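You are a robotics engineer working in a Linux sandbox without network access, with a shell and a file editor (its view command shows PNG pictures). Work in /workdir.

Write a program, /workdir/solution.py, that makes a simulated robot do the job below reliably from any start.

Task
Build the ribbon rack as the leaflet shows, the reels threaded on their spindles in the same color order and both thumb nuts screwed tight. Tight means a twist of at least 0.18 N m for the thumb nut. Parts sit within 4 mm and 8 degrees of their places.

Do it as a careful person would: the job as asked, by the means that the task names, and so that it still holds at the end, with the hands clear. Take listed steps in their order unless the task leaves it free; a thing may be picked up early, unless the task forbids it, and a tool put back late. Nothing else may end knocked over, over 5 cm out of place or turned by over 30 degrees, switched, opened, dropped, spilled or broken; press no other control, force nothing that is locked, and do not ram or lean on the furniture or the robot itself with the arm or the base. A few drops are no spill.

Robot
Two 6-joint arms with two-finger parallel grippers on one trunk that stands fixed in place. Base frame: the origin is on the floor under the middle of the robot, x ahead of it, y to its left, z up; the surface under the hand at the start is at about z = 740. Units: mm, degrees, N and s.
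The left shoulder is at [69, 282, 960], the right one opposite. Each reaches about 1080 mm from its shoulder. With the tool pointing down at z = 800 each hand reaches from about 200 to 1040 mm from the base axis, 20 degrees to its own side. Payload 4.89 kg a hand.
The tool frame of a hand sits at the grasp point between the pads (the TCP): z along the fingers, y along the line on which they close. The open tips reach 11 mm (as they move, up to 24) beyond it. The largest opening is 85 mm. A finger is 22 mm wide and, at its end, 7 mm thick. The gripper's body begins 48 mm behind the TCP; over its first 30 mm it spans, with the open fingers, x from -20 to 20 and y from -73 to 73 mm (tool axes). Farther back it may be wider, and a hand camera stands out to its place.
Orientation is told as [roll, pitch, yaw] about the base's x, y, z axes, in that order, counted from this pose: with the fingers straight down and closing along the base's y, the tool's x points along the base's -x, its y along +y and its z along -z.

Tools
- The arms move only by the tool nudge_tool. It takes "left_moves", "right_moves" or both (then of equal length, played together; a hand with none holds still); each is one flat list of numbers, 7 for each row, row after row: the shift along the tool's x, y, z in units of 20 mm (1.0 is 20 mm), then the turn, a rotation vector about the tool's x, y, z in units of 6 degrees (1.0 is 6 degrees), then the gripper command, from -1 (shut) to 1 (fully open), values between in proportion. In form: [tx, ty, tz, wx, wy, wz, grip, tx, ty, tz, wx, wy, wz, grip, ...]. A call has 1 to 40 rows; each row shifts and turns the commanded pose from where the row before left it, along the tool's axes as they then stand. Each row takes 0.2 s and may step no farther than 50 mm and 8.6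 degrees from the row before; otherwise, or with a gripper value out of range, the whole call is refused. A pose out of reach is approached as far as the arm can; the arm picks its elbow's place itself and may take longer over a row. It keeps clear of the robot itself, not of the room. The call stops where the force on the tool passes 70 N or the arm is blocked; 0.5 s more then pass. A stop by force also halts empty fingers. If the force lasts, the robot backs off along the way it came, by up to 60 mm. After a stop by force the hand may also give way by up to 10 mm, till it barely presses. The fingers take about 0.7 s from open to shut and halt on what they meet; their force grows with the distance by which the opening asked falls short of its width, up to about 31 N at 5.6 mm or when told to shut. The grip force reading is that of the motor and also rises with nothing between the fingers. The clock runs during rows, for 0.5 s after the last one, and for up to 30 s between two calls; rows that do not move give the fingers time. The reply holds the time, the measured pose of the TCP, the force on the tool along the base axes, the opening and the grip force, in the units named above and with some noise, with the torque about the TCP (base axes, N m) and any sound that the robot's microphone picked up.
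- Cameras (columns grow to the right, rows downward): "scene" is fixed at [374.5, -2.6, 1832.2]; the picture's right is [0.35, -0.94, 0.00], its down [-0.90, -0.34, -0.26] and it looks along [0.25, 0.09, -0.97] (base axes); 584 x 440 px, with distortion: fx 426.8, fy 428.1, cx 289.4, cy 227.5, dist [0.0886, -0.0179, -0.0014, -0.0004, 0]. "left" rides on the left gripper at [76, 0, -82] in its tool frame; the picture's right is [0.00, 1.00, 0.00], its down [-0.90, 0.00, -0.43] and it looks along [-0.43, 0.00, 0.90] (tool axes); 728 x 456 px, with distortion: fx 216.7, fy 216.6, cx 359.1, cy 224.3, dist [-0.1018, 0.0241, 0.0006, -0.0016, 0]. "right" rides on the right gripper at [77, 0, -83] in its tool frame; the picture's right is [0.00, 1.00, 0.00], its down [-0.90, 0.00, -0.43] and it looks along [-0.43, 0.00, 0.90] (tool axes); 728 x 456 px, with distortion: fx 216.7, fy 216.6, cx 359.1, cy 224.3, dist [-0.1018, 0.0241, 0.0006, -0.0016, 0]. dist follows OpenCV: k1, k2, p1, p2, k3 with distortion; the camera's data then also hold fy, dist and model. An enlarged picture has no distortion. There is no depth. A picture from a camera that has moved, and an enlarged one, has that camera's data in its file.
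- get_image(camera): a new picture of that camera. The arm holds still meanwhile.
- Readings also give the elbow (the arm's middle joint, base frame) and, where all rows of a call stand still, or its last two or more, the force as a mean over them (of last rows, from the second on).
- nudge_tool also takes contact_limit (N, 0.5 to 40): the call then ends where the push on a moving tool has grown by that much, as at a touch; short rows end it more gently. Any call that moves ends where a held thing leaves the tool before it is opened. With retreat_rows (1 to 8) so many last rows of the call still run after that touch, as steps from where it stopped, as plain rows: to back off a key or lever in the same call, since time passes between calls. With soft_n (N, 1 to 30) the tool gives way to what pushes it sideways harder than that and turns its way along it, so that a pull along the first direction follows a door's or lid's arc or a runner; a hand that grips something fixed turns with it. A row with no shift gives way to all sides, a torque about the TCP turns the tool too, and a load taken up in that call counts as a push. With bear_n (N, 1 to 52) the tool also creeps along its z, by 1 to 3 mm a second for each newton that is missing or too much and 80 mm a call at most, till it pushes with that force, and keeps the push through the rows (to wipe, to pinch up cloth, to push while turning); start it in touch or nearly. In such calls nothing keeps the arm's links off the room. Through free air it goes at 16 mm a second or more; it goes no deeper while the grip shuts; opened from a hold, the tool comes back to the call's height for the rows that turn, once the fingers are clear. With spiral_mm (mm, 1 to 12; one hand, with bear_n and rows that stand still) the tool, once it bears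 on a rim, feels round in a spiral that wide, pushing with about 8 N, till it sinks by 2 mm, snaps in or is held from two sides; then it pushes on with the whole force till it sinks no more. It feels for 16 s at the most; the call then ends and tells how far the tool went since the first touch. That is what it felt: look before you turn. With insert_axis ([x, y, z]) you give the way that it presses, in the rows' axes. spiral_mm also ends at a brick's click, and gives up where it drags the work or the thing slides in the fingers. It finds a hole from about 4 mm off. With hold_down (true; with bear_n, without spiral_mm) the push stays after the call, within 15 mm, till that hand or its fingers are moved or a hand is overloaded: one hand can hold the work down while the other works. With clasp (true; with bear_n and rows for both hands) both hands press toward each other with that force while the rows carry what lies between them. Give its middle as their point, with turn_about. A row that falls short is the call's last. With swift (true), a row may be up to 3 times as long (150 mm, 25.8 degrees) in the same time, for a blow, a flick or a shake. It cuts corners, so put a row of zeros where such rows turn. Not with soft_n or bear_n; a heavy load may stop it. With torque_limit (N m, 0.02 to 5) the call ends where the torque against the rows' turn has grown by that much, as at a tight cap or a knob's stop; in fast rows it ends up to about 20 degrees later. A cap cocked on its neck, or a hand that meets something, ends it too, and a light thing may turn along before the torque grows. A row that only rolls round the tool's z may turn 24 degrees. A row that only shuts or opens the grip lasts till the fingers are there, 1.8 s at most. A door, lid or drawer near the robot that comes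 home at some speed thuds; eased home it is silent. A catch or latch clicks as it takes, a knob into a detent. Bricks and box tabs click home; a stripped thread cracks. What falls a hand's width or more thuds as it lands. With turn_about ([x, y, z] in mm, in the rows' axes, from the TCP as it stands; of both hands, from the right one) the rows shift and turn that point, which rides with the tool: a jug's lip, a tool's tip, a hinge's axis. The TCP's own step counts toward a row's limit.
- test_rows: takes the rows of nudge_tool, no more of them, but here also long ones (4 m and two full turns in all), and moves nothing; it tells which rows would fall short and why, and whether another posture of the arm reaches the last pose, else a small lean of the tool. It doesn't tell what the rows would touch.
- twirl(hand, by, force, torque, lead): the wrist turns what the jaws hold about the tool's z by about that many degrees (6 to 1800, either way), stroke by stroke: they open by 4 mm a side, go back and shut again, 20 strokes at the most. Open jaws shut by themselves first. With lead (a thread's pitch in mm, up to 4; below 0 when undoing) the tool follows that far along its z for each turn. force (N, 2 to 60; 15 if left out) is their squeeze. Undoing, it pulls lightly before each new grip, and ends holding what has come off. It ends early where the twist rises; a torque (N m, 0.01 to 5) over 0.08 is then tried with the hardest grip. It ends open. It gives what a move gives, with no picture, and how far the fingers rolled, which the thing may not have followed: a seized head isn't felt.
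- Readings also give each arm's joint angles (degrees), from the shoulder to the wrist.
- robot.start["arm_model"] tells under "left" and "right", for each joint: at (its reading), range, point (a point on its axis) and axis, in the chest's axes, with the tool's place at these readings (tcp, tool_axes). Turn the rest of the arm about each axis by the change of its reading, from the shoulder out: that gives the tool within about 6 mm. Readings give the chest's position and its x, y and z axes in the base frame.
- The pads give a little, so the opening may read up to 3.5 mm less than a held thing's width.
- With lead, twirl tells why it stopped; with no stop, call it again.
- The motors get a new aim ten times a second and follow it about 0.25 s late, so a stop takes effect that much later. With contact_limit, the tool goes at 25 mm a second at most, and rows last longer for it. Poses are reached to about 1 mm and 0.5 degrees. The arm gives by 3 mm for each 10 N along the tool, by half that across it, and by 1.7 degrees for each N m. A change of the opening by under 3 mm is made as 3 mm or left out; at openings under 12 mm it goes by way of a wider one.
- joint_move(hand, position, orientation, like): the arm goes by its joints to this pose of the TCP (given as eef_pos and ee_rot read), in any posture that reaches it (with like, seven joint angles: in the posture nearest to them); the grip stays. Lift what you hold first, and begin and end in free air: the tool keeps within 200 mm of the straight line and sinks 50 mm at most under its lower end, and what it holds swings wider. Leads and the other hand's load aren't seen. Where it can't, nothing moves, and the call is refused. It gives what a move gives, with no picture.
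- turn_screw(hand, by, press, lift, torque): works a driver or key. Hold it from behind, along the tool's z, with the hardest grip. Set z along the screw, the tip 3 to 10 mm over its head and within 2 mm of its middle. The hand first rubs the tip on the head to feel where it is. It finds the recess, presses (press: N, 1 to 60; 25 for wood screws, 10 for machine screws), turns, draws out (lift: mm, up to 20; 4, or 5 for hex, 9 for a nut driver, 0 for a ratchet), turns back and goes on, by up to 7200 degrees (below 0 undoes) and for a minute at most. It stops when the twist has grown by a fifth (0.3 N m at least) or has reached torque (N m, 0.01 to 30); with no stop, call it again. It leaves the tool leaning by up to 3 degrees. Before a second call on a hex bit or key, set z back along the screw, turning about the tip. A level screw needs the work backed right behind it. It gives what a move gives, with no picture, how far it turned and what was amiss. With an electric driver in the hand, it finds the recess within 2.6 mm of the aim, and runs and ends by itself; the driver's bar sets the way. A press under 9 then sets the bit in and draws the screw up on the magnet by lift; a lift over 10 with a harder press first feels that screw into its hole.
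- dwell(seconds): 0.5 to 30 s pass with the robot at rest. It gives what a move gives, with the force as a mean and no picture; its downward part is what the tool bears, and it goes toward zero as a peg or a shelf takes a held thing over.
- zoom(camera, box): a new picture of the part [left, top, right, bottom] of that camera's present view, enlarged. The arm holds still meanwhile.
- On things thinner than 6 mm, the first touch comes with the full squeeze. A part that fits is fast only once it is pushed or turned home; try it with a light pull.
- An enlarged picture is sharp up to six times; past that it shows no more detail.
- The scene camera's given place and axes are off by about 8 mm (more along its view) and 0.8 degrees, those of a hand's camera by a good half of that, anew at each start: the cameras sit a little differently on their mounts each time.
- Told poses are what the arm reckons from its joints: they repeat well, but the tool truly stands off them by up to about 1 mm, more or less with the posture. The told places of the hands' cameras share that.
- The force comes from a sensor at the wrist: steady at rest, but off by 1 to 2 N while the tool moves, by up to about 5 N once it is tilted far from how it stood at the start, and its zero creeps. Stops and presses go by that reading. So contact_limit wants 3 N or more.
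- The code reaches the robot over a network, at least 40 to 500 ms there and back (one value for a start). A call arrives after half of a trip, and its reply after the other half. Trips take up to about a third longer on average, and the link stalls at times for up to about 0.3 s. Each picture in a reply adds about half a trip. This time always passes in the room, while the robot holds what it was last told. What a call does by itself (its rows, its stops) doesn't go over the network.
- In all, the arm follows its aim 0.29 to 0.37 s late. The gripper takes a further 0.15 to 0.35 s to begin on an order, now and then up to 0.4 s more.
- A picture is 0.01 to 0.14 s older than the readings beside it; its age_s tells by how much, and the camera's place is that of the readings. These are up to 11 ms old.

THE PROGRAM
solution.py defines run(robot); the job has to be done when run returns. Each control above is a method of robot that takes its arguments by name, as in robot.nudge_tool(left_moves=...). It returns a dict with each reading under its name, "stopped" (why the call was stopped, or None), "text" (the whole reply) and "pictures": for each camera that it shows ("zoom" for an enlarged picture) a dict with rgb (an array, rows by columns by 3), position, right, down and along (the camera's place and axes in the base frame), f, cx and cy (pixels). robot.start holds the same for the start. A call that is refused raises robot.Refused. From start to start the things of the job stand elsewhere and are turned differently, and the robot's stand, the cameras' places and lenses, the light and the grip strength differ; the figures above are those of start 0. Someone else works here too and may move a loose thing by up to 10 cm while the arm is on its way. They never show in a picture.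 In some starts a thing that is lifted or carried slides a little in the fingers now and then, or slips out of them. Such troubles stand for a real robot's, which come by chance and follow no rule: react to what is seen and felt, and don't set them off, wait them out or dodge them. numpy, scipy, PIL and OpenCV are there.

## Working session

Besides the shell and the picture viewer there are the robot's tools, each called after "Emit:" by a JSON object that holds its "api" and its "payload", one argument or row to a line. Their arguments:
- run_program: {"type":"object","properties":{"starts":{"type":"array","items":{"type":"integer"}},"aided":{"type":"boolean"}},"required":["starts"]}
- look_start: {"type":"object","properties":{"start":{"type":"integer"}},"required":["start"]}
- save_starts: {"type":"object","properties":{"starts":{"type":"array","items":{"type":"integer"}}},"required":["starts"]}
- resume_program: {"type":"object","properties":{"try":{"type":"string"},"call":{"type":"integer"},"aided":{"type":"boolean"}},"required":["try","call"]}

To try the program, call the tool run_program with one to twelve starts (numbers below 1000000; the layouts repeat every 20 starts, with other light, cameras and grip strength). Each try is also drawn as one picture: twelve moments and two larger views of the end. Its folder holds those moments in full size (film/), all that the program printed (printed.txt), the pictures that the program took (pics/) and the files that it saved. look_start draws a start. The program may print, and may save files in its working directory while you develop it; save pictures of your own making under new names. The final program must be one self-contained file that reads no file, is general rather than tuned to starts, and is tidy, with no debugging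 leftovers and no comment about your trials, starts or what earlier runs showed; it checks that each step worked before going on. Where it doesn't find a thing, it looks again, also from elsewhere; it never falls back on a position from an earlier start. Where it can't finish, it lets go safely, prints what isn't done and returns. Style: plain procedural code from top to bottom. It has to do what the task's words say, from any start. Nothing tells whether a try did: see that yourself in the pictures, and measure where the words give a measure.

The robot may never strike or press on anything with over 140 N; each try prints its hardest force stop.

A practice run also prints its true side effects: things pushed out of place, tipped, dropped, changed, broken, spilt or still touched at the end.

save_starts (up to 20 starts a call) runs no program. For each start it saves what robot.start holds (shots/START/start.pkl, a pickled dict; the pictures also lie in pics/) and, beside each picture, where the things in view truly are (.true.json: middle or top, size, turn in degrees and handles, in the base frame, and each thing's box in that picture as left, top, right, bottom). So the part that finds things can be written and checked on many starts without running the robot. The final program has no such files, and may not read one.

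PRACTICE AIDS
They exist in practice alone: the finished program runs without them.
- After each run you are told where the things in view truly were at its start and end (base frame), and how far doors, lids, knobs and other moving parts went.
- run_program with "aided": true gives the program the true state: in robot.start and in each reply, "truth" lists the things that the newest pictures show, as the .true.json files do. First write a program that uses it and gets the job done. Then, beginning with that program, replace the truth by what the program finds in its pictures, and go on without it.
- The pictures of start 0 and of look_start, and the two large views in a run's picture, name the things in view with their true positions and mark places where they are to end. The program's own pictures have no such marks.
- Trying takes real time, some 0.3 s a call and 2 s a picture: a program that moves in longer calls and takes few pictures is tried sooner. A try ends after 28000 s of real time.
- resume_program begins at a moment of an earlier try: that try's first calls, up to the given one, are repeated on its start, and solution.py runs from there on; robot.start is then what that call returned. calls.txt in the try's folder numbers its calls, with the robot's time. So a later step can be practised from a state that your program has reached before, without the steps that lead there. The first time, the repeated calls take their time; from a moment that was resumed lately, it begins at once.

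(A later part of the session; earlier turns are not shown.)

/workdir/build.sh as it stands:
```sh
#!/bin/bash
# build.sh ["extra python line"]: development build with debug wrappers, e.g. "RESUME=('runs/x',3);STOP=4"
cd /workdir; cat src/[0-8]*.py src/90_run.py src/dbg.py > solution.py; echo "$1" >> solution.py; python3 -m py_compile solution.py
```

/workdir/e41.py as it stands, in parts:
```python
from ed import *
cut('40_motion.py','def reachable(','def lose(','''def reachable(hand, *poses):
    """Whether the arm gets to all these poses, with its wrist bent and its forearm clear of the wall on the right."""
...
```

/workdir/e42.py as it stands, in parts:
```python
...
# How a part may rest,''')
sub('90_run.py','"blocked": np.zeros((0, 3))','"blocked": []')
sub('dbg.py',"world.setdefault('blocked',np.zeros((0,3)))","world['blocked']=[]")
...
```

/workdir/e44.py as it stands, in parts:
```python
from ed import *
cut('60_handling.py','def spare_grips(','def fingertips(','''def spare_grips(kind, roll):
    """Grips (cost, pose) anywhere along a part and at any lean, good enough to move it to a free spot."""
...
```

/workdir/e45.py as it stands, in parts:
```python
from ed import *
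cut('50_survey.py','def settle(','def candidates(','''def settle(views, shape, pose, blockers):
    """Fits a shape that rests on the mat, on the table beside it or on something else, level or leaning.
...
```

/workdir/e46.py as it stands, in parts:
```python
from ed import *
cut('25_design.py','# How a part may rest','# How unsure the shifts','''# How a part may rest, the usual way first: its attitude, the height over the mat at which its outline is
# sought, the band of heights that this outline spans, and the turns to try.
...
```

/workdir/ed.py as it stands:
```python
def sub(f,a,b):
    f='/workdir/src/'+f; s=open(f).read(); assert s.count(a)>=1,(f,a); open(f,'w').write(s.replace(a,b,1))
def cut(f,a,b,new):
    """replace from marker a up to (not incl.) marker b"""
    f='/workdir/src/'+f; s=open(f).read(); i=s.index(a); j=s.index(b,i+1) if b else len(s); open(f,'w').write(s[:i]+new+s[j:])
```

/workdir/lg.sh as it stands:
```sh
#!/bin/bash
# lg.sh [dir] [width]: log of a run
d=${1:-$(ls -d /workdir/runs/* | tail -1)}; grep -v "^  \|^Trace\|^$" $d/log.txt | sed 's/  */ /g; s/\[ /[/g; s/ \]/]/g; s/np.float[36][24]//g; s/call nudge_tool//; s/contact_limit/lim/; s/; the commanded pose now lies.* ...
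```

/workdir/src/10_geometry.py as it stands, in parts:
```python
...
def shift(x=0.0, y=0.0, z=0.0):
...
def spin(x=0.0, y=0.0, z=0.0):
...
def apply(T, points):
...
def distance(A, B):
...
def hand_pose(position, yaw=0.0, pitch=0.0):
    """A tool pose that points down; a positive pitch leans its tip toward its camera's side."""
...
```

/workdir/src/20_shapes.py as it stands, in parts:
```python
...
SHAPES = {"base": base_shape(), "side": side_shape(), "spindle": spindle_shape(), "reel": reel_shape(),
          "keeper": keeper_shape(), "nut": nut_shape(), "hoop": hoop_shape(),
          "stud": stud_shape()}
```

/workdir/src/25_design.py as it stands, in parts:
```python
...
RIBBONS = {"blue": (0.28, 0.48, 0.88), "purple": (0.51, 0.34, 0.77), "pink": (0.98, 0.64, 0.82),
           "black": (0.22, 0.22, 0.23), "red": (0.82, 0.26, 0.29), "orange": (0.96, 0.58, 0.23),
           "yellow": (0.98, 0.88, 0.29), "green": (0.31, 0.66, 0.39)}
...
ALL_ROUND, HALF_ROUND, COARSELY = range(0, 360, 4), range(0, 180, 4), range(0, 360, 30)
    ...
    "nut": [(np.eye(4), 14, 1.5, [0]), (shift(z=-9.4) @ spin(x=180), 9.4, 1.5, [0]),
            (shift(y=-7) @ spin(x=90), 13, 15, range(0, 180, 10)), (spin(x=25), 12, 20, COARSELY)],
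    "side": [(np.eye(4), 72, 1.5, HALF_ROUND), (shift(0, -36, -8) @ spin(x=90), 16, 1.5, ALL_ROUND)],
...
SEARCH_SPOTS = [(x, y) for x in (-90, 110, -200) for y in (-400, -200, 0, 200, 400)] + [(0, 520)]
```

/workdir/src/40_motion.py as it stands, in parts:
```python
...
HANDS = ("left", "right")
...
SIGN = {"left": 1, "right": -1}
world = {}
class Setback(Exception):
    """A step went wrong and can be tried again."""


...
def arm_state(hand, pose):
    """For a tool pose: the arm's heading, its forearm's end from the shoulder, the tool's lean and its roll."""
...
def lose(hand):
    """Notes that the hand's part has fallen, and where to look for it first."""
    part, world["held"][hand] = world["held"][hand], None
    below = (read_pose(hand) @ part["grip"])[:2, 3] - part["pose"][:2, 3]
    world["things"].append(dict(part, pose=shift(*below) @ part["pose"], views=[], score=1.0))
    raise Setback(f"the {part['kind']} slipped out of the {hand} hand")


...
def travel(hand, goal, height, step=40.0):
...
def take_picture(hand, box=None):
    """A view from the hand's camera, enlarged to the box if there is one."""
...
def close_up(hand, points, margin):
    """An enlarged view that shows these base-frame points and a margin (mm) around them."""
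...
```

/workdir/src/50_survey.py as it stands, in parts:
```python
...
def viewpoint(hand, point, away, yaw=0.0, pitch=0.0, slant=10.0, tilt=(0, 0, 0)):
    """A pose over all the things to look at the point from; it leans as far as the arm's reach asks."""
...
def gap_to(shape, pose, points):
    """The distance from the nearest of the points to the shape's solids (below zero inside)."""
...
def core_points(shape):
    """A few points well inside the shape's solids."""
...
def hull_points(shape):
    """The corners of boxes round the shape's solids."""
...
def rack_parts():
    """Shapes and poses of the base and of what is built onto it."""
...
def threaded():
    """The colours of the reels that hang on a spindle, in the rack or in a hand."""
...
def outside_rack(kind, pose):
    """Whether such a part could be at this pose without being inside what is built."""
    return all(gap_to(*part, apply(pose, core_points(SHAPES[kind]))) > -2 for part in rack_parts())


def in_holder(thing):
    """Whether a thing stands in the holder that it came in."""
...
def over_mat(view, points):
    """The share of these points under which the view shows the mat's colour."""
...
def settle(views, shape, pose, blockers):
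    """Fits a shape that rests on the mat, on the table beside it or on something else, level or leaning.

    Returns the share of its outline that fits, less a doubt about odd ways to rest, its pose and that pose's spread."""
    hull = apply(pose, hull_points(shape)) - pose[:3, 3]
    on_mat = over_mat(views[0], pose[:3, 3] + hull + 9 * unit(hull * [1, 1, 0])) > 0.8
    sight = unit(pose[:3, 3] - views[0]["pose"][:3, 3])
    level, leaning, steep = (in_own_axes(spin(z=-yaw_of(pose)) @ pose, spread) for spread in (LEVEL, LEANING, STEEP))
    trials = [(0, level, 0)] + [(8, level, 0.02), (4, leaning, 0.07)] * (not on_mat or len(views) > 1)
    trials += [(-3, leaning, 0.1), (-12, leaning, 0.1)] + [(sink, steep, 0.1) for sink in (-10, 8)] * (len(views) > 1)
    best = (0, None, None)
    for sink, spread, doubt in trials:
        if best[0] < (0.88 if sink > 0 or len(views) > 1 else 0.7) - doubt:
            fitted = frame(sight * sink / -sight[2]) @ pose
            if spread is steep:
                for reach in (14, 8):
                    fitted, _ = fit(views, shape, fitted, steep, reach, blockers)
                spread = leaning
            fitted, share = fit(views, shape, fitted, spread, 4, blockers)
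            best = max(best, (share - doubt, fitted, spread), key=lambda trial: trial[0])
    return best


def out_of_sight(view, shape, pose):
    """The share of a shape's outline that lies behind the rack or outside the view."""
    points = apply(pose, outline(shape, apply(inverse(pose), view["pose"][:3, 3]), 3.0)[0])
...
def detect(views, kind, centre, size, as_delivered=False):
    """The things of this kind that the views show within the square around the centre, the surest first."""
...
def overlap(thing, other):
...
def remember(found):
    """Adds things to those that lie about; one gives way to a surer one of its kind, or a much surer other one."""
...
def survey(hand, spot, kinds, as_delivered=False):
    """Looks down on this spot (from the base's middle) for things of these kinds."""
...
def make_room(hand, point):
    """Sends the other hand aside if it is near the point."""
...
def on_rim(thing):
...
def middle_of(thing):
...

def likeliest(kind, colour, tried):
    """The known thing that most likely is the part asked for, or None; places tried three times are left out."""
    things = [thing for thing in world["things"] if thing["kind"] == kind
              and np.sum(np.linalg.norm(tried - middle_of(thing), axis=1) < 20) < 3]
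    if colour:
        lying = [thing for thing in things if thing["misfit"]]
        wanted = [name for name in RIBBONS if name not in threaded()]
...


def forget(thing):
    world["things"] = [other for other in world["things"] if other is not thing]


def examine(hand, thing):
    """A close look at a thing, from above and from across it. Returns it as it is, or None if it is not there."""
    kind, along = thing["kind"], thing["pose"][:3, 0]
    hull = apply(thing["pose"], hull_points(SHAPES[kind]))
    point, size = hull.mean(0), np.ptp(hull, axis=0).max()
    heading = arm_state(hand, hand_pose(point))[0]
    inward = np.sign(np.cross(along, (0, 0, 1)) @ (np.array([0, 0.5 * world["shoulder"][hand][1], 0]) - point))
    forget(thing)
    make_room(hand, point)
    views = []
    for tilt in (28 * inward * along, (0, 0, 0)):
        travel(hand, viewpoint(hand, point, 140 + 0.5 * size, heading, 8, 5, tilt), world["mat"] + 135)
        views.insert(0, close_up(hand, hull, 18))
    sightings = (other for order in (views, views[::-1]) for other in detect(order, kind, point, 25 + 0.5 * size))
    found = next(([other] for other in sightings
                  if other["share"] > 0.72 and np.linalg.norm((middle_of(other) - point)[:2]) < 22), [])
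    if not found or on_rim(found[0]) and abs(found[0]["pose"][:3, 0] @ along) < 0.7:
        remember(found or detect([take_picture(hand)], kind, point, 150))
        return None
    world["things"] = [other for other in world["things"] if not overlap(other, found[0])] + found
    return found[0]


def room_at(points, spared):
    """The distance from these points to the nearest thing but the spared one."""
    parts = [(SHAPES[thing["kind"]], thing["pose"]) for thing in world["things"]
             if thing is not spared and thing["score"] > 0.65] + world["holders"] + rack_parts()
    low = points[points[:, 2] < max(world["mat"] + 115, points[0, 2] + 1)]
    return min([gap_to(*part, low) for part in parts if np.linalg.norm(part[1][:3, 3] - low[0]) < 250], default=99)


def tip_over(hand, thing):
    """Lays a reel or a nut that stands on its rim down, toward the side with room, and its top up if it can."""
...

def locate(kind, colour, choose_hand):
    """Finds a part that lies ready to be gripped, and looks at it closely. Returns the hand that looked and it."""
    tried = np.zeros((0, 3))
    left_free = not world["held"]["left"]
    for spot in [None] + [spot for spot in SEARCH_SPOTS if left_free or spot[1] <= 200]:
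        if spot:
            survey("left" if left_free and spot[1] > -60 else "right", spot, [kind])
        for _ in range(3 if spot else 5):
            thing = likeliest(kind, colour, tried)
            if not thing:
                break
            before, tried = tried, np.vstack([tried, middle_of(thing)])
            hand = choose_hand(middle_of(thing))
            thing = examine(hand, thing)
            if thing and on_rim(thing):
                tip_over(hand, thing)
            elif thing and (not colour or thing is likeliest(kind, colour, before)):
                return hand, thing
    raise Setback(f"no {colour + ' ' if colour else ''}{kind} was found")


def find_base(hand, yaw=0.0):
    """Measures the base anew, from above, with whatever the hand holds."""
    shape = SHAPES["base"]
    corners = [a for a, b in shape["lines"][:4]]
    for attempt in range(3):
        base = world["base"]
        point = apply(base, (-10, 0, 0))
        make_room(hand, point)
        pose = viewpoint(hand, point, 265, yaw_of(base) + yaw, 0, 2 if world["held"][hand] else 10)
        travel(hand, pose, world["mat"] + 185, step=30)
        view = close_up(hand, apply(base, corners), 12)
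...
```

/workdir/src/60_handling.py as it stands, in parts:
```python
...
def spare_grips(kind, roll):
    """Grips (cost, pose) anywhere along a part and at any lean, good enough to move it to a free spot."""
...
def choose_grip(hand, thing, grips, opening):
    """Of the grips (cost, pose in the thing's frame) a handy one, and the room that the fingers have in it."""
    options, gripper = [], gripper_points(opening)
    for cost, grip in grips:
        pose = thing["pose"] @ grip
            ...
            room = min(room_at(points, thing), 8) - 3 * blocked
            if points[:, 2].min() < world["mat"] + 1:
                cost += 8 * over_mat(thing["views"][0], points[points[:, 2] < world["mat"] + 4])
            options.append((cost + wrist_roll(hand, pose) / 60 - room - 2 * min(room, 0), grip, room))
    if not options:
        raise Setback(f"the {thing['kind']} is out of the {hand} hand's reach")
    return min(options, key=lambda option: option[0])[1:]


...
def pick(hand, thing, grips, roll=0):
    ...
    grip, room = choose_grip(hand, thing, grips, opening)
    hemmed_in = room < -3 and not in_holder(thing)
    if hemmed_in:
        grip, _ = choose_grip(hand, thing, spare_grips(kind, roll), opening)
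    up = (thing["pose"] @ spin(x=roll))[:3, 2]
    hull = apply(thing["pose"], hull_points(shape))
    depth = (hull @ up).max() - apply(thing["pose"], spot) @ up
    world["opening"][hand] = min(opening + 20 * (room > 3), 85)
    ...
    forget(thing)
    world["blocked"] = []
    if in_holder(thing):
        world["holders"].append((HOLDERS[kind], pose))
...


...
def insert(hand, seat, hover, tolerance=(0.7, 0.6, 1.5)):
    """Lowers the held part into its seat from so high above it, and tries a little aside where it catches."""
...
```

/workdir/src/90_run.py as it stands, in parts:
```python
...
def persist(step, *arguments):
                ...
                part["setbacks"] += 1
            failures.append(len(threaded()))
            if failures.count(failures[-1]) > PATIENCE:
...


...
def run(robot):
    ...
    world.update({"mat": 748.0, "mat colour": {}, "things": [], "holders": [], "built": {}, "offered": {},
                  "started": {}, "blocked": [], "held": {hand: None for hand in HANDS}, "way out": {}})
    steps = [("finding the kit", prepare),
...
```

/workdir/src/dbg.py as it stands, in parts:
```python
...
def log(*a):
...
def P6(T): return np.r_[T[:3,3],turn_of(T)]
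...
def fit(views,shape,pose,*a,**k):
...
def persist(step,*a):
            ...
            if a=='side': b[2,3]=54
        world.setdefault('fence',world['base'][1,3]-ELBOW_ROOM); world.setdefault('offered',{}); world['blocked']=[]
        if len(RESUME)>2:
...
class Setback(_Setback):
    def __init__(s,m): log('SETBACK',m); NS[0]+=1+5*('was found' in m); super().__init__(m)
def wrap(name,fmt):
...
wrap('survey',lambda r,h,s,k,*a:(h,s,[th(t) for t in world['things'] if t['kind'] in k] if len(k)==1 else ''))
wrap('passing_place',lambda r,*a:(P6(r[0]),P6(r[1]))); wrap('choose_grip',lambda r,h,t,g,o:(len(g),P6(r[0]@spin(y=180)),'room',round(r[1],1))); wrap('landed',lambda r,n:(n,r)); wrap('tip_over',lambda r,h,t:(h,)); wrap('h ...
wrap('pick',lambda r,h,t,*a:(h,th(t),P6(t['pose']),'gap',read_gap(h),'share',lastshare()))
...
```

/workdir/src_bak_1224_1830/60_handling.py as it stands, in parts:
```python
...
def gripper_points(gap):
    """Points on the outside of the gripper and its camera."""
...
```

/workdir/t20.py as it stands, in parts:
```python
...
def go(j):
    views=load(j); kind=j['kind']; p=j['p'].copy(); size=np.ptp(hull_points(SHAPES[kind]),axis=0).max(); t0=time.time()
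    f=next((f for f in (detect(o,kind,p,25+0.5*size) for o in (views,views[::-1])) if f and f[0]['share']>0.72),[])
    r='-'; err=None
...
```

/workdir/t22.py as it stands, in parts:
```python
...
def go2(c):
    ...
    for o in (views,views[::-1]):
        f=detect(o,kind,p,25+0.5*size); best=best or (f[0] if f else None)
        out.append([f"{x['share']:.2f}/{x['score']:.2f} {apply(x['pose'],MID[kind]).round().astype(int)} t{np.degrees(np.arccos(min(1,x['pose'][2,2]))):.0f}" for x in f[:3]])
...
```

View /workdir/v/m.png

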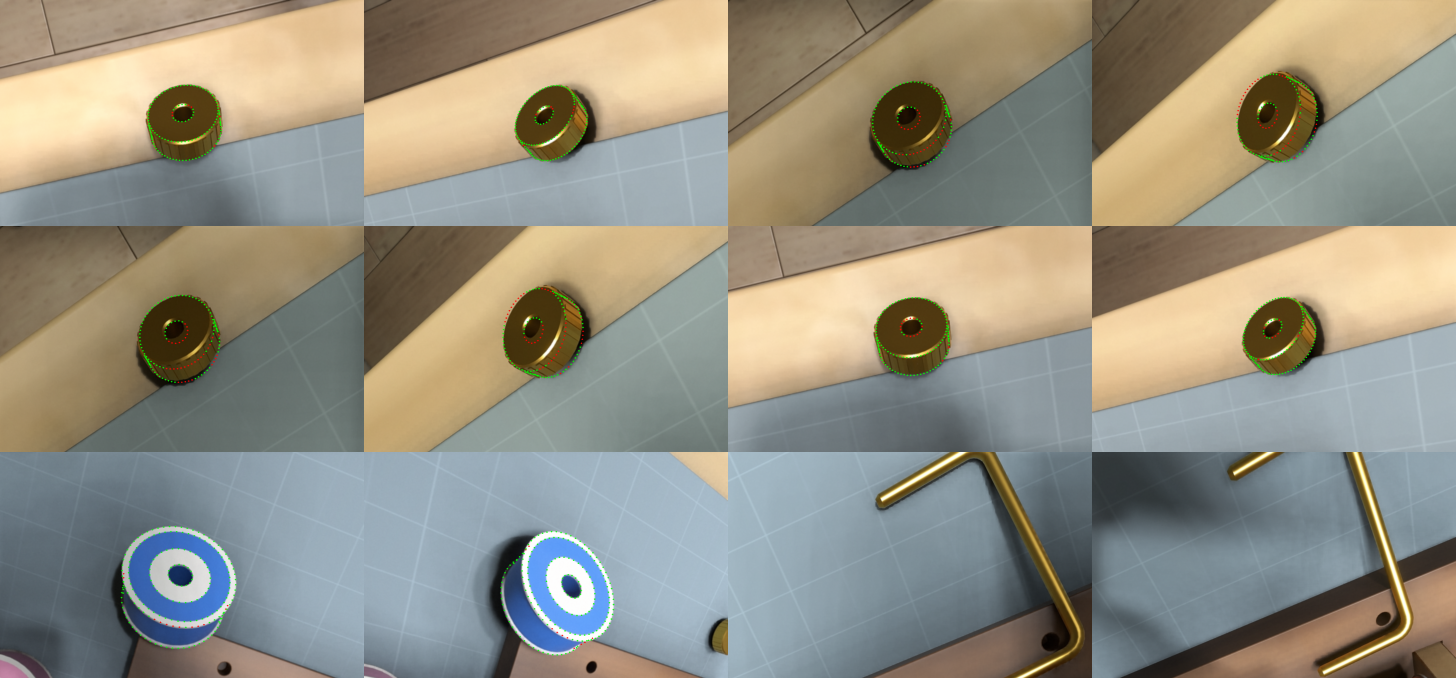

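```bash
cd /workdir && ./lg.sh runs/039_start232 170 | awk '/step 2/,/step 3/' | grep -v "LAG\|choose\|call"; ./lg.sh runs/039_start225 170 | awk '/step 1/,/step 2/' | grep -v "LAG\|choose\|call"; ./lg.sh runs/039_start234 170 | awk '/step 9/,/real/' | grep -v "LAG\|choose\|call"; ./lg.sh runs/039_start231 170 | awk '/step 8/,/step 9/' | grep -v "LAG\|choose" | tail -14
```

```text
[66 147s] === step 2 fit_side ('left',)
[66 147s] landed left side False
[70 152s] examine left side@725,204,820 t1 0.76 -> ('side@726,205,820 t0 0.90', 0.92, 'TE', '[0.7 0.2 0.2]')
[74 167s]  left {'lim': 6} [725.2, 205.4, 812.5] F [0.3, 0.4, 0.4] gap 30.4 | 
[76 170s] pick left side@726,205,820 t0 0.80 [725.67 205.32 819.74 -0.28 -0.13 -0.41] gap 16.1 share 0.98
[78 174s] find_base [685.99 50.21 770.25 0. 0. -0.41] 0.98
[81 178s] measure_held left side [0.63 -0.36 7.25 -0.16 0.12 -0.24] 0.93 TE [1.5 -0.9 0.1]
[83 180s] measure_held left side [0.56 -0.2 7.45 -0.18 0.09 -0.27] 0.93 TE [1. 0. -0.]
[85 182s] measure_held left side [0.42 -0.42 7.26 -0.17 0.07 -0.28] 0.93 TE [0.6 -0.4 -0.]
[87 185s] measure_held left side [0.83 -0.29 7.4 -0.19 0.13 -0.32] 0.97 TE [1.6 -0.7 0.]
[87 185s] line_up left err [0.63 0.32 0.26] [-0.39 0.03 0.09]
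[88 187s]  left {'lim': 5.0} [699.9, 119.6, 833.6] F [-0.7, 0.3, 0.9] gap 16.1 | row 7: touch
[88 187s] lower high 16.76
[91 190s] measure_held left side [0.77 -0.08 7.63 -0.17 0.11 -0.35] 0.96 TE [0.8 -0.3 0.5]
[93 192s] measure_held left side [0.45 -0.33 7.49 -0.13 0.06 -0.36] 0.95 TE [0.9 -0.9 -0.2]
[93 192s] line_up left err [-0.16 0.04 0.04] [-0.03 -0.14 0.06]
[94 194s]  left {'lim': 5.0} [699.2, 119.5, 832.7] F [-1.1, 0.6, 0.0] gap 16.1 | row 8: touch
[94 194s] lower high 15.94
[97 197s] measure_held left side [0.73 -0.36 7.52 -0.17 0.12 -0.38] 0.96 TE [1.1 -0. 0.1]
[97 197s] line_up left err [0.27 0.02 0.37] [-0.17 0.32 -0.36]
[98 202s]  left {'lim': 5.0} [699.6, 119.6, 816.5] F [-0.6, -0.6, 0.6] gap 16.1 | row 20: touch
[98 202s] lower high -0.23
[104 210s] sight_part side [-0.2 0.54 0.12 -0.47 -0.16 -0.07] 0.93 TE [0.9 -0.6 0.9]
[104 210s] === step 3 fit_spindle ('back',)
[40 108s] === step 1 fit_side ('right',)
[40 108s] landed right side False
[44 120s] examine left side@775,105,820 t0 0.74 -> ('side@775,106,820 t0 0.90', 0.93, 'TE', '[-0.1 0.6 0.2]')
[48 134s]  left {'lim': 6} [774.9, 105.7, 811.7] F [-0.9, 0.1, 0.2] gap 30.5 | 
[50 138s] pick left side@775,106,820 t0 0.80 [774.86 105.74 819.74 -0.38 -0.08 -0.03] gap 16.1 share 0.97
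[52 142s] find_base [735.11 -49.31 770.03 0. 0. -0.13] 0.98
[56 149s] measure_held left side [0.14 0.52 8.85 0.04 0.02 -0.11] 0.94 TE [-0.4 0.4 0.7]
[56 149s] line_up left err [0.07 -0.21 0.22] [-0.16 -0.08 -0.08]
[57 152s]  left {'lim': 5.0} [748.5, -119.1, 831.8] F [-1.2, 0.4, -0.3] gap 16.1 | row 9: touch
[57 152s] lower high 16.62
[60 156s] measure_held left side [-0.12 0.57 8.39 0.01 -0.03 -0.19] 0.95 TE [-0.1 1. -0.4]
[62 158s] measure_held left side [-0.14 0.3 8.76 0.03 0.01 -0.19] 0.95 TE [-0.5 0.3 0.1]
[64 161s] measure_held left side [-0.02 0.61 8.32 0.08 0.06 -0.2] 0.86 TE [-0.4 0.3 -0.2]
[64 161s] line_up left err [0.22 -0.48 -0.71] [0.28 0.06 -0.07]
[65 166s]  left {'lim': 5.0} [748.6, -119.0, 815.6] F [-1.0, 0.1, 0.5] gap 16.1 | row 19: touch
[65 166s] lower high -0.11
[71 175s] sight_part side [0.03 0.27 -0.04 -0.14 -0.49 -0.01] 0.92 TE [-0.3 0.9 0.5]
[71 175s] === step 2 fit_side ('left',)
[494 1228s] === step 9 fit_hoop ()
[494 1228s] landed hoop False
[500 1241s] examine right hoop@535,134,798 t0 0.82 -> ('hoop@535,135,798 t0 0.92', 0.91, 'TE', '[0.3 0.1 0.9]')
[504 1248s]  right {'lim': 6} [535.7, 135.8, 814.9] F [0.7, -0.3, 0.1] gap 20.5 | 
[506 1252s] pick right hoop@535,135,798 t0 0.82 [535.27 135.16 798.44 -0.14 -0.05 89.75] gap 6.1 share 1.0
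[510 1261s] measure_held right hoop [-0.69 -0.09 -16.51 0.6 -0.31 -0.11] 1.0 TE [0.5 -0.5 0.4]
[513 1267s] find_base [685.78 -50.37 769.79 0. 0. -0.39] 0.99
[516 1273s] measure_held right hoop [-0.93 0. -16.66 1.33 -0.33 -0.16] 1.0 TE [0.3 -0.5 -7.1]
[518 1276s] measure_held right hoop [-1.47 0.22 -16.44 1.33 -0.36 -0.15] 1.0 TE [0.3 -1.2 -6.3]
[518 1276s] line_up right err [0.04 -0.38 0.38] [0.06 0.13 0.34]
[519 1281s]  right {'lim': 5.0} [613.1, -49.1, 815.5] F [0.5, -0.3, -0.4] gap 5.7 | 
[519 1281s] lower high -2.72
[525 1292s] sight_part hoop [0.44 -0.53 0.03 0.28 -0.07 0.17] 0.96 TE [0.7 -0.4 0.3]
[526 1296s] real time 1280.6630911827087
[463 1111s] pick left nut@612,76,762 t0 0.86 [611.82 75.84 761.65 0.03 -0.01 0.] gap 25.5 share 0.96
[465 1115s] find_base [734.3 -0.64 769.84 0. 0. -0.04] 0.95
[469 1121s] sight_part stud [0.59 0.53 -0. -0.11 0. 0.] 0.98
[472 1126s] measure_held left nut [-0.11 0.35 -14.63 -0.29 -0.04 0.03] 0.97 TE [0.1 -0.5 0.4]
[472 1126s] line_up left err [0.63 0.52 -0.46] [0.03 0.05 -0.02]
[473 1129s]  left {'lim': 3} [748.9, 69.1, 871.9] F [0.3, -0.3, 0.7] gap 25.5 | row 7: touch
[473 1129s] lower high 4.44
[474 1133s]  left {'bear_n': 3} [748.9, 70.0, 866.7] F [-3.7, -0.2, 0.6] gap 25.9 | 
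[475 1141s]  left {'bear_n': 3} [748.9, 68.9, 866.7] F [-3.5, -1.0, 3.9] gap 25.9 | 
[478 1210s] call twirl left {'hand': 'left', 'by': 1800, 'torque': 0.25, 'lead': 1.0} [747.5, 68.9, 862.1] F [-0.8, -0.8, -0.1] gap 38.8 | fingers rolled: 920.0 / strokes
[480 1276s] call twirl left {'hand': 'left', 'by': 1800, 'torque': 0.25, 'lead': 1.0} [748.6, 68.5, 862.3] F [-0.3, -0.2, -0.2] gap 38.8 | fingers rolled: 900.0 / strokes
[482 1302s] call twirl left {'hand': 'left', 'by': 1800, 'torque': 0.25, 'lead': 1.0} [748.4, 68.4, 865.1] F [0.0, -0.1, -0.1] gap 39.2 | fingers rolled: 85.0 / strokes: 
[487 1312s] sight_part nut [-0.01 0.09 -1.51 -0.09 -0.23 -0.] 0.92 TE [-0.5 0. 0.3]
[487 1312s] === step 9 fit_hoop ()
```

```bash
cd /workdir && cat > e47.py <<'E'
from ed import *
sub('25_design.py','(spin(x=25), 12, 20, COARSELY)','(spin(x=35), 12, 20, COARSELY)')
sub('50_survey.py','''    """Whether such a part could be at this pose without being inside what is built."""
    return all(gap_to(*part, apply(pose, core_points(SHAPES[kind]))) > -2 for part in rack_parts())
''','''    """Whether such a part could be at this pose without being one that is built in, or inside one."""
    points = apply(pose, core_points(SHAPES[kind]))
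    return all(gap_to(shape, place, points) > -2 and (shape is not SHAPES[kind] or distance(place, pose) > 15)
               for shape, place in rack_parts())
''')
sub('50_survey.py','''            best = max(best, (share - doubt, fitted, spread), key=lambda trial: trial[0])
    return best
''','''            best = max(best, (share - doubt, fitted, spread), key=lambda trial: trial[0])
    for _ in range(2 * (len(views) > 1 and best[0] > 0.5 and (best[2] is leaning or best[0] < 0.8))):
        fitted, share = fit(views, shape, best[1], 2 * leaning, 4, blockers)
        best = max(best, (share - 0.1, fitted, leaning), key=lambda trial: trial[0])
    return best
''')
cut('50_survey.py','def likeliest(','def forget(','''def tries_at(thing):
    """How often a look at this thing's place has come to nothing since the last part was gripped."""
    return sum(np.linalg.norm(place - middle_of(thing)) < 20 for place in world["tried"])


def likeliest(kind, colour, least=0.0):
    """The known thing that most likely is the part asked for, or None; one that has fallen goes before its twin."""
    things = [thing for thing in world["things"] if thing["kind"] == kind and tries_at(thing) < 3]
    if colour:
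        lying = [thing for thing in things if thing["misfit"]]
        wanted = [name for name in RIBBONS if name not in threaded()]
        costs = np.array([[thing["misfit"][name] - thing["score"] for name in wanted] for thing in lying])
        pairs = zip(*linear_sum_assignment(costs.reshape(len(lying), len(wanted))))
        things = [lying[i] for i, j in pairs if wanted[j] == colour] or [t for t in things if not t["misfit"]]

    def promise(thing):
        fallen = any(np.linalg.norm(place - middle_of(thing)) < 130 for place in world["fallen"])
        return thing["score"] - 0.1 * on_rim(thing) - 0.08 * tries_at(thing) + 0.3 * (fallen and not in_holder(thing))

    return max((thing for thing in things if promise(thing) > least), key=promise, default=None)


''')
cut('50_survey.py','def examine(','def room_at(','''def examine(hand, thing):
    """A close look at a thing, from above and from across it, and from elsewhere on another try.

    Returns the thing as it is, or None if it is not there."""
    kind, along, tries = thing["kind"], thing["pose"][:3, 0], tries_at(thing)
    hull = apply(thing["pose"], hull_points(SHAPES[kind]))
    point, size = hull.mean(0), np.ptp(hull, axis=0).max()
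    heading = arm_state(hand, hand_pose(point))[0] + 40 * SIGN[hand] * (tries == 2)
    inward = np.sign(np.cross(along, (0, 0, 1)) @ (np.array([0, 0.5 * world["shoulder"][hand][1], 0]) - point))
    forget(thing)
    make_room(hand, point)
    views = []
    for tilt in ((28, -20, 36)[tries] * inward * along, (0, 0, 0)):
        travel(hand, viewpoint(hand, point, 140 + 0.5 * size, heading, 8, 5, tilt), world["mat"] + 135)
        views.insert(0, close_up(hand, hull, 18 + 8 * tries))
    found = []
    for order in (views, views[::-1]):
        if not found or found[0]["share"] < 0.9:
            found += [other for other in detect(order, kind, point, 25 + 0.5 * size)
                      if other["share"] > 0.72 and np.linalg.norm((middle_of(other) - point)[:2]) < 22]
            found = sorted(found, key=lambda other: -other["share"])[:1]
    if not found or on_rim(found[0]) and abs(found[0]["pose"][:3, 0] @ along) < 0.7:
        remember(found or detect([take_picture(hand)], kind, point, 150))
        return None
    world["things"] = [other for other in world["things"] if not overlap(other, found[0])] + found
    return found[0]


''')
cut('50_survey.py','def locate(','def find_base(','''def locate(kind, colour, choose_hand):
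    """Finds a part that lies ready to be gripped, and looks at it closely. Returns the hand that looked and it.

    It tries the places that it knows, then surveys the table spot by spot, and at last tries the doubtful places."""
    left_free = not world["held"]["left"]
    surveys = [(spot, 0.72, 3) for spot in SEARCH_SPOTS if left_free or spot[1] <= 200]
    for spot, least, looks in [(None, 0.6, 6), *surveys, (None, 0.4, 10)]:
        if spot:
            survey("left" if left_free and spot[1] > -60 else "right", spot, [kind])
        for _ in range(looks):
            known = likeliest(kind, colour, least)
            if not known:
                break
            place = middle_of(known)
            hand = choose_hand(place)
            try:
                thing = examine(hand, known)
                if thing and not on_rim(thing) and (not colour or thing is likeliest(kind, colour)):
                    return hand, thing
                if thing and on_rim(thing):
                    tip_over(hand, thing)
            except Setback:
                world["tried"].append(place)
                raise
            world["tried"].append(place)
    world["tried"] = []
    raise Setback(f"no {colour + ' ' if colour else ''}{kind} was found", weight=4)


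''')
sub('40_motion.py','''    """A step went wrong and can be tried again."""
''','''    """A step went wrong and can be tried again; the weight tells how much patience that costs."""

    def __init__(self, message, weight=1):
        super().__init__(message)
        self.weight = weight
''')
sub('40_motion.py','''    world["things"].append(dict(part, pose=shift(*below) @ part["pose"], views=[], score=1.0))
''','''    world["things"].append(dict(part, pose=shift(*below) @ part["pose"], views=[], score=1.0))
    world["fallen"] = [middle_of(world["things"][-1])]
''')
sub('60_handling.py','''    world["blocked"] = []
''','''    world.update(blocked=[], tried=[], fallen=[])
''')
sub('90_run.py','''"started": {}, "blocked": [], "held": {hand: None for hand in HANDS}, "way out": {}})''','''"started": {}, "blocked": [], "tried": [], "fallen": [], "way out": {},
                  "held": {hand: None for hand in HANDS}})''')
sub('90_run.py','failures.append(len(threaded()))','failures += [len(threaded())] * setback.weight')
sub('60_handling.py','''    """Of the grips (cost, pose in the thing's frame) a handy one, and the room that the fingers have in it."""
    options, gripper = [], gripper_points(opening)
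''','''    """Of the grips (cost, pose in the thing's frame) a handy one or None, and the room that the fingers have in it."""
    options, gripper = [(np.inf, None, -np.inf)], gripper_points(opening)
''')
sub('60_handling.py','''            if points[:, 2].min() < world["mat"] + 1:
                cost += 8 * over_mat(thing["views"][0], points[points[:, 2] < world["mat"] + 4])
''','''            sunk = world["mat"] + 1 - points[:, 2].min()
            if sunk > 0:
                cost += 8 * over_mat(thing["views"][0], points[points[:, 2] < world["mat"] + 4]) + max(sunk - 8, 0)
''')
sub('60_handling.py','''    if not options:
        raise Setback(f"the {thing['kind']} is out of the {hand} hand's reach")
    return min(options, key=lambda option: option[0])[1:]''','''    return min(options, key=lambda option: option[0])[1:]''')
sub('60_handling.py','''    hemmed_in = room < -3 and not in_holder(thing)
    if hemmed_in:
        grip, _ = choose_grip(hand, thing, spare_grips(kind, roll), opening)
''','''    hemmed_in = room < -3 and not in_holder(thing)
    if hemmed_in:
        grip, _ = choose_grip(hand, thing, spare_grips(kind, roll), opening)
    if grip is None:
        raise Setback(f"the {kind} is out of the {hand} hand's reach")
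''')
sub('dbg.py',"def __init__(s,m): log('SETBACK',m); NS[0]+=1+5*('was found' in m); super().__init__(m)","def __init__(s,m,weight=1): log('SETBACK',m); NS[0]+=1+7*('was found' in m); super().__init__(m,weight)")
sub('dbg.py',"world['blocked']=[]","world.update(blocked=[],tried=[],fallen=[])")
sub('dbg.py',"(len(g),P6(r[0]@spin(y=180)),'room'","(len(g),r[0] is not None and P6(r[0]@spin(y=180)),'room'")
E
python3 e47.py && sed -i 's/best=best or (f\[0\] if f else None)/f.sort(key=lambda x:-x["share"]); best=max([best or {"share":0}]+f,key=lambda x:x["share"]); best=best if "pose" in best else None/' t22.py && python3 t22.py 0 1 2 3 4 6 7
```

```text
(39, 225, 8, 467, 465, 'nut') () 4s
    ['1.00/0.96 [527 183 751] t35', '0.65/0.67 [526 185 747] t0', '0.59/0.68 [526 184 755] t180']
    ['1.00/0.91 [527 183 751] t35', '0.63/0.58 [526 184 755] t0', '0.59/0.59 [526 184 755] t180']
(39, 227, 8, 513, 511, 'nut') () 4s
    ['1.00/0.93 [527 -30 750] t35', '0.64/0.65 [526 -30 749] t17', '0.62/0.67 [527 -30 754] t180']
    ['0.69/0.67 [526 -31 751] t35', '0.64/0.59 [526 -31 747] t0', '0.61/0.61 [527 -30 754] t180']
(39, 227, 8, 506, 504, 'nut') () 4s
    ['1.00/0.93 [527 -30 750] t35', '0.65/0.66 [526 -31 748] t19', '0.58/0.64 [526 -30 754] t180']
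    ['0.99/0.89 [527 -30 750] t35', '0.67/0.61 [526 -31 749] t20', '0.56/0.57 [526 -30 754] t180']
(39, 225, 8, 462, 460, 'nut') () 4s
    ['1.00/0.95 [526 183 751] t35', '0.68/0.69 [525 185 747] t0', '0.61/0.69 [525 184 755] t180']
    ['1.00/0.90 [526 183 751] t35', '0.68/0.62 [525 185 747] t0', '0.66/0.57 [525 183 750] t23']
(38, 205, 7, 645, 643, 'nut') ([],) 2s
    ['0.89/0.88 [ 604 -236  751] t1', '0.86/0.83 [ 604 -236  751] t1']
    ['1.00/0.94 [ 604 -236  754] t180', '0.87/0.81 [ 603 -236  751] t3', '0.80/0.75 [ 604 -236  755] t35']
(38, 214, 6, 524, 522, 'keeper') ([([831.0, 12.0, 763.0], 172)],) 20s
    ['0.90/0.80 [831  12 762] t172', '0.88/0.81 [832  12 756] t8', '0.66/0.58 [859  15 759] t7']
    ['0.90/0.80 [831  12 763] t173', '0.87/0.78 [832  12 756] t8', '0.84/0.70 [832  12 756] t8']
(38, 211, 3, 174, 172, 'reel') ([([632.0, -86.0, 773.0], 33)],) 6s
    ['1.05/1.00 [632 -86 773] t33', '1.02/0.90 [632 -86 773] t33', '0.54/0.57 [628 -88 759] t0']
    ['1.05/0.96 [632 -86 773] t33']
```

```bash
cd /workdir && cat > e48.py <<'E'
from ed import *
cut('50_survey.py','''            place = middle_of(known)
''','''    world["tried"] = []
    raise Setback(f"no {''','''            hand = choose_hand(middle_of(known))
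            thing = examine(hand, known)
            if thing and on_rim(thing):
                tip_over(hand, thing)
            elif thing and (not colour or thing is likeliest(kind, colour)):
                return hand, thing
''')
sub('50_survey.py','''    forget(thing)
    make_room(hand, point)
    views = []
''','''    forget(thing)
    world["tried"].append(point)
    make_room(hand, point)
    views = []
''')
sub('50_survey.py','''        return None
    world["things"] = [other for other in world["things"] if not overlap(other, found[0])] + found
''','''        return None
    if not on_rim(found[0]):
        world["tried"].pop()
    world["things"] = [other for other in world["things"] if not overlap(other, found[0])] + found
''')
sub('50_survey.py','found[0]["share"] < 0.9:','found[0]["share"] < 0.95:')
E
python3 e48.py && sed -i "s/    f=next((f for f in (detect(o,kind,p,25+0.5\*size) for o in (views,views\[::-1\])) if f and f\[0\]\['share'\]>0.72),\[\])/    f=[]\n    for o in (views,views[::-1]):\n        if not f or f[0]['share']<0.95: f=sorted(f+[x for x in detect(o,kind,p,25+0.5*size) if x['share']>0.72],key=lambda x:-x['share'])[:1]/" t20.py && grep -n "0.95" t20.py | head -2; timeout 560 python3 t20.py N | cut -c1-200; cat t15.py | head -40
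```

```text
38:        if not f or f[0]['share']<0.95: f=sorted(f+[x for x in detect(o,kind,p,25+0.5*size) if x['share']>0.72],key=lambda x:-x['share'])[:1]
93 48
N 48 48 time 411
# first-survey detection over recorded runs, against the truth
from dev import *
from t4 import th
from multiprocessing import Pool
import json,sys
NAMES={'side':'slotted side','spindle':'spindle','reel':'ribbon reel','keeper':'keeper strip','hoop':'guide hoop'}
def go(d):
    world.clear(); world.update(pickle.load(open(d+'/ck1.pkl','rb'))); world['things']=[]
    s=int(d.split('start')[1]); T={}
    for f in glob.glob(f'shots/{s%20}/pics/*.true.json'):
        t=json.load(open(f)); t=t['things'] if isinstance(t,dict) else t
        for x in t: T[(x['name'],tuple(np.round(x['centre'])))]=1
    ns=[m[1] for m in meta(d) if m[0]=='view' and m[2]['f']<230 and m[1]>0][:8]
    for h,n in (('right',ns[0]),('left',ns[5])):
        world['mat colour'][h]=np.log(5+colour_at(getview(d,n),world['base'],np.vstack([circle(r,-22)[8:29] for r in (125,137,150)])))
    for n,spot in zip(ns[1:5]+ns[6:],FIRST_SPOTS['right']+FIRST_SPOTS['left']):
        v=getview(d,n); remember([t for k in STANCES for t in detect([v],k,world['base'][:3,3]+(spot[0]-30,spot[1],-22),250,True)])
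    out=[]; used=set()
    for k,name in NAMES.items():
        sc=[]
        for (nm,c) in T:
            if nm!=name: continue
            m=[t for t in world['things'] if t['kind']==k and np.linalg.norm(middle_of(t)[:2]-c[:2])<15]
            sc.append(m[0]['score'] if m else 0); used|={id(t) for t in m}
        out.append(f"{k[:3]} {min(sc):.2f}")
    return d[-7:]+' '+' '.join(out)+' | '+', '.join(f"{t['kind'][:3]} {t['score']:.2f}" for t in world['things'] if id(t) not in used)
if __name__=='__main__':
    with Pool(2) as P:
        for r in P.imap(go,[rundir(25),rundir(27),rundir(28,40)]+sorted(glob.glob('/workdir/runs/03[1-9]*'))): print(r)
```

```bash
cd /workdir && ./build.sh "MAXSET=14;LIMIT=850"
```

```text
(no output)
```

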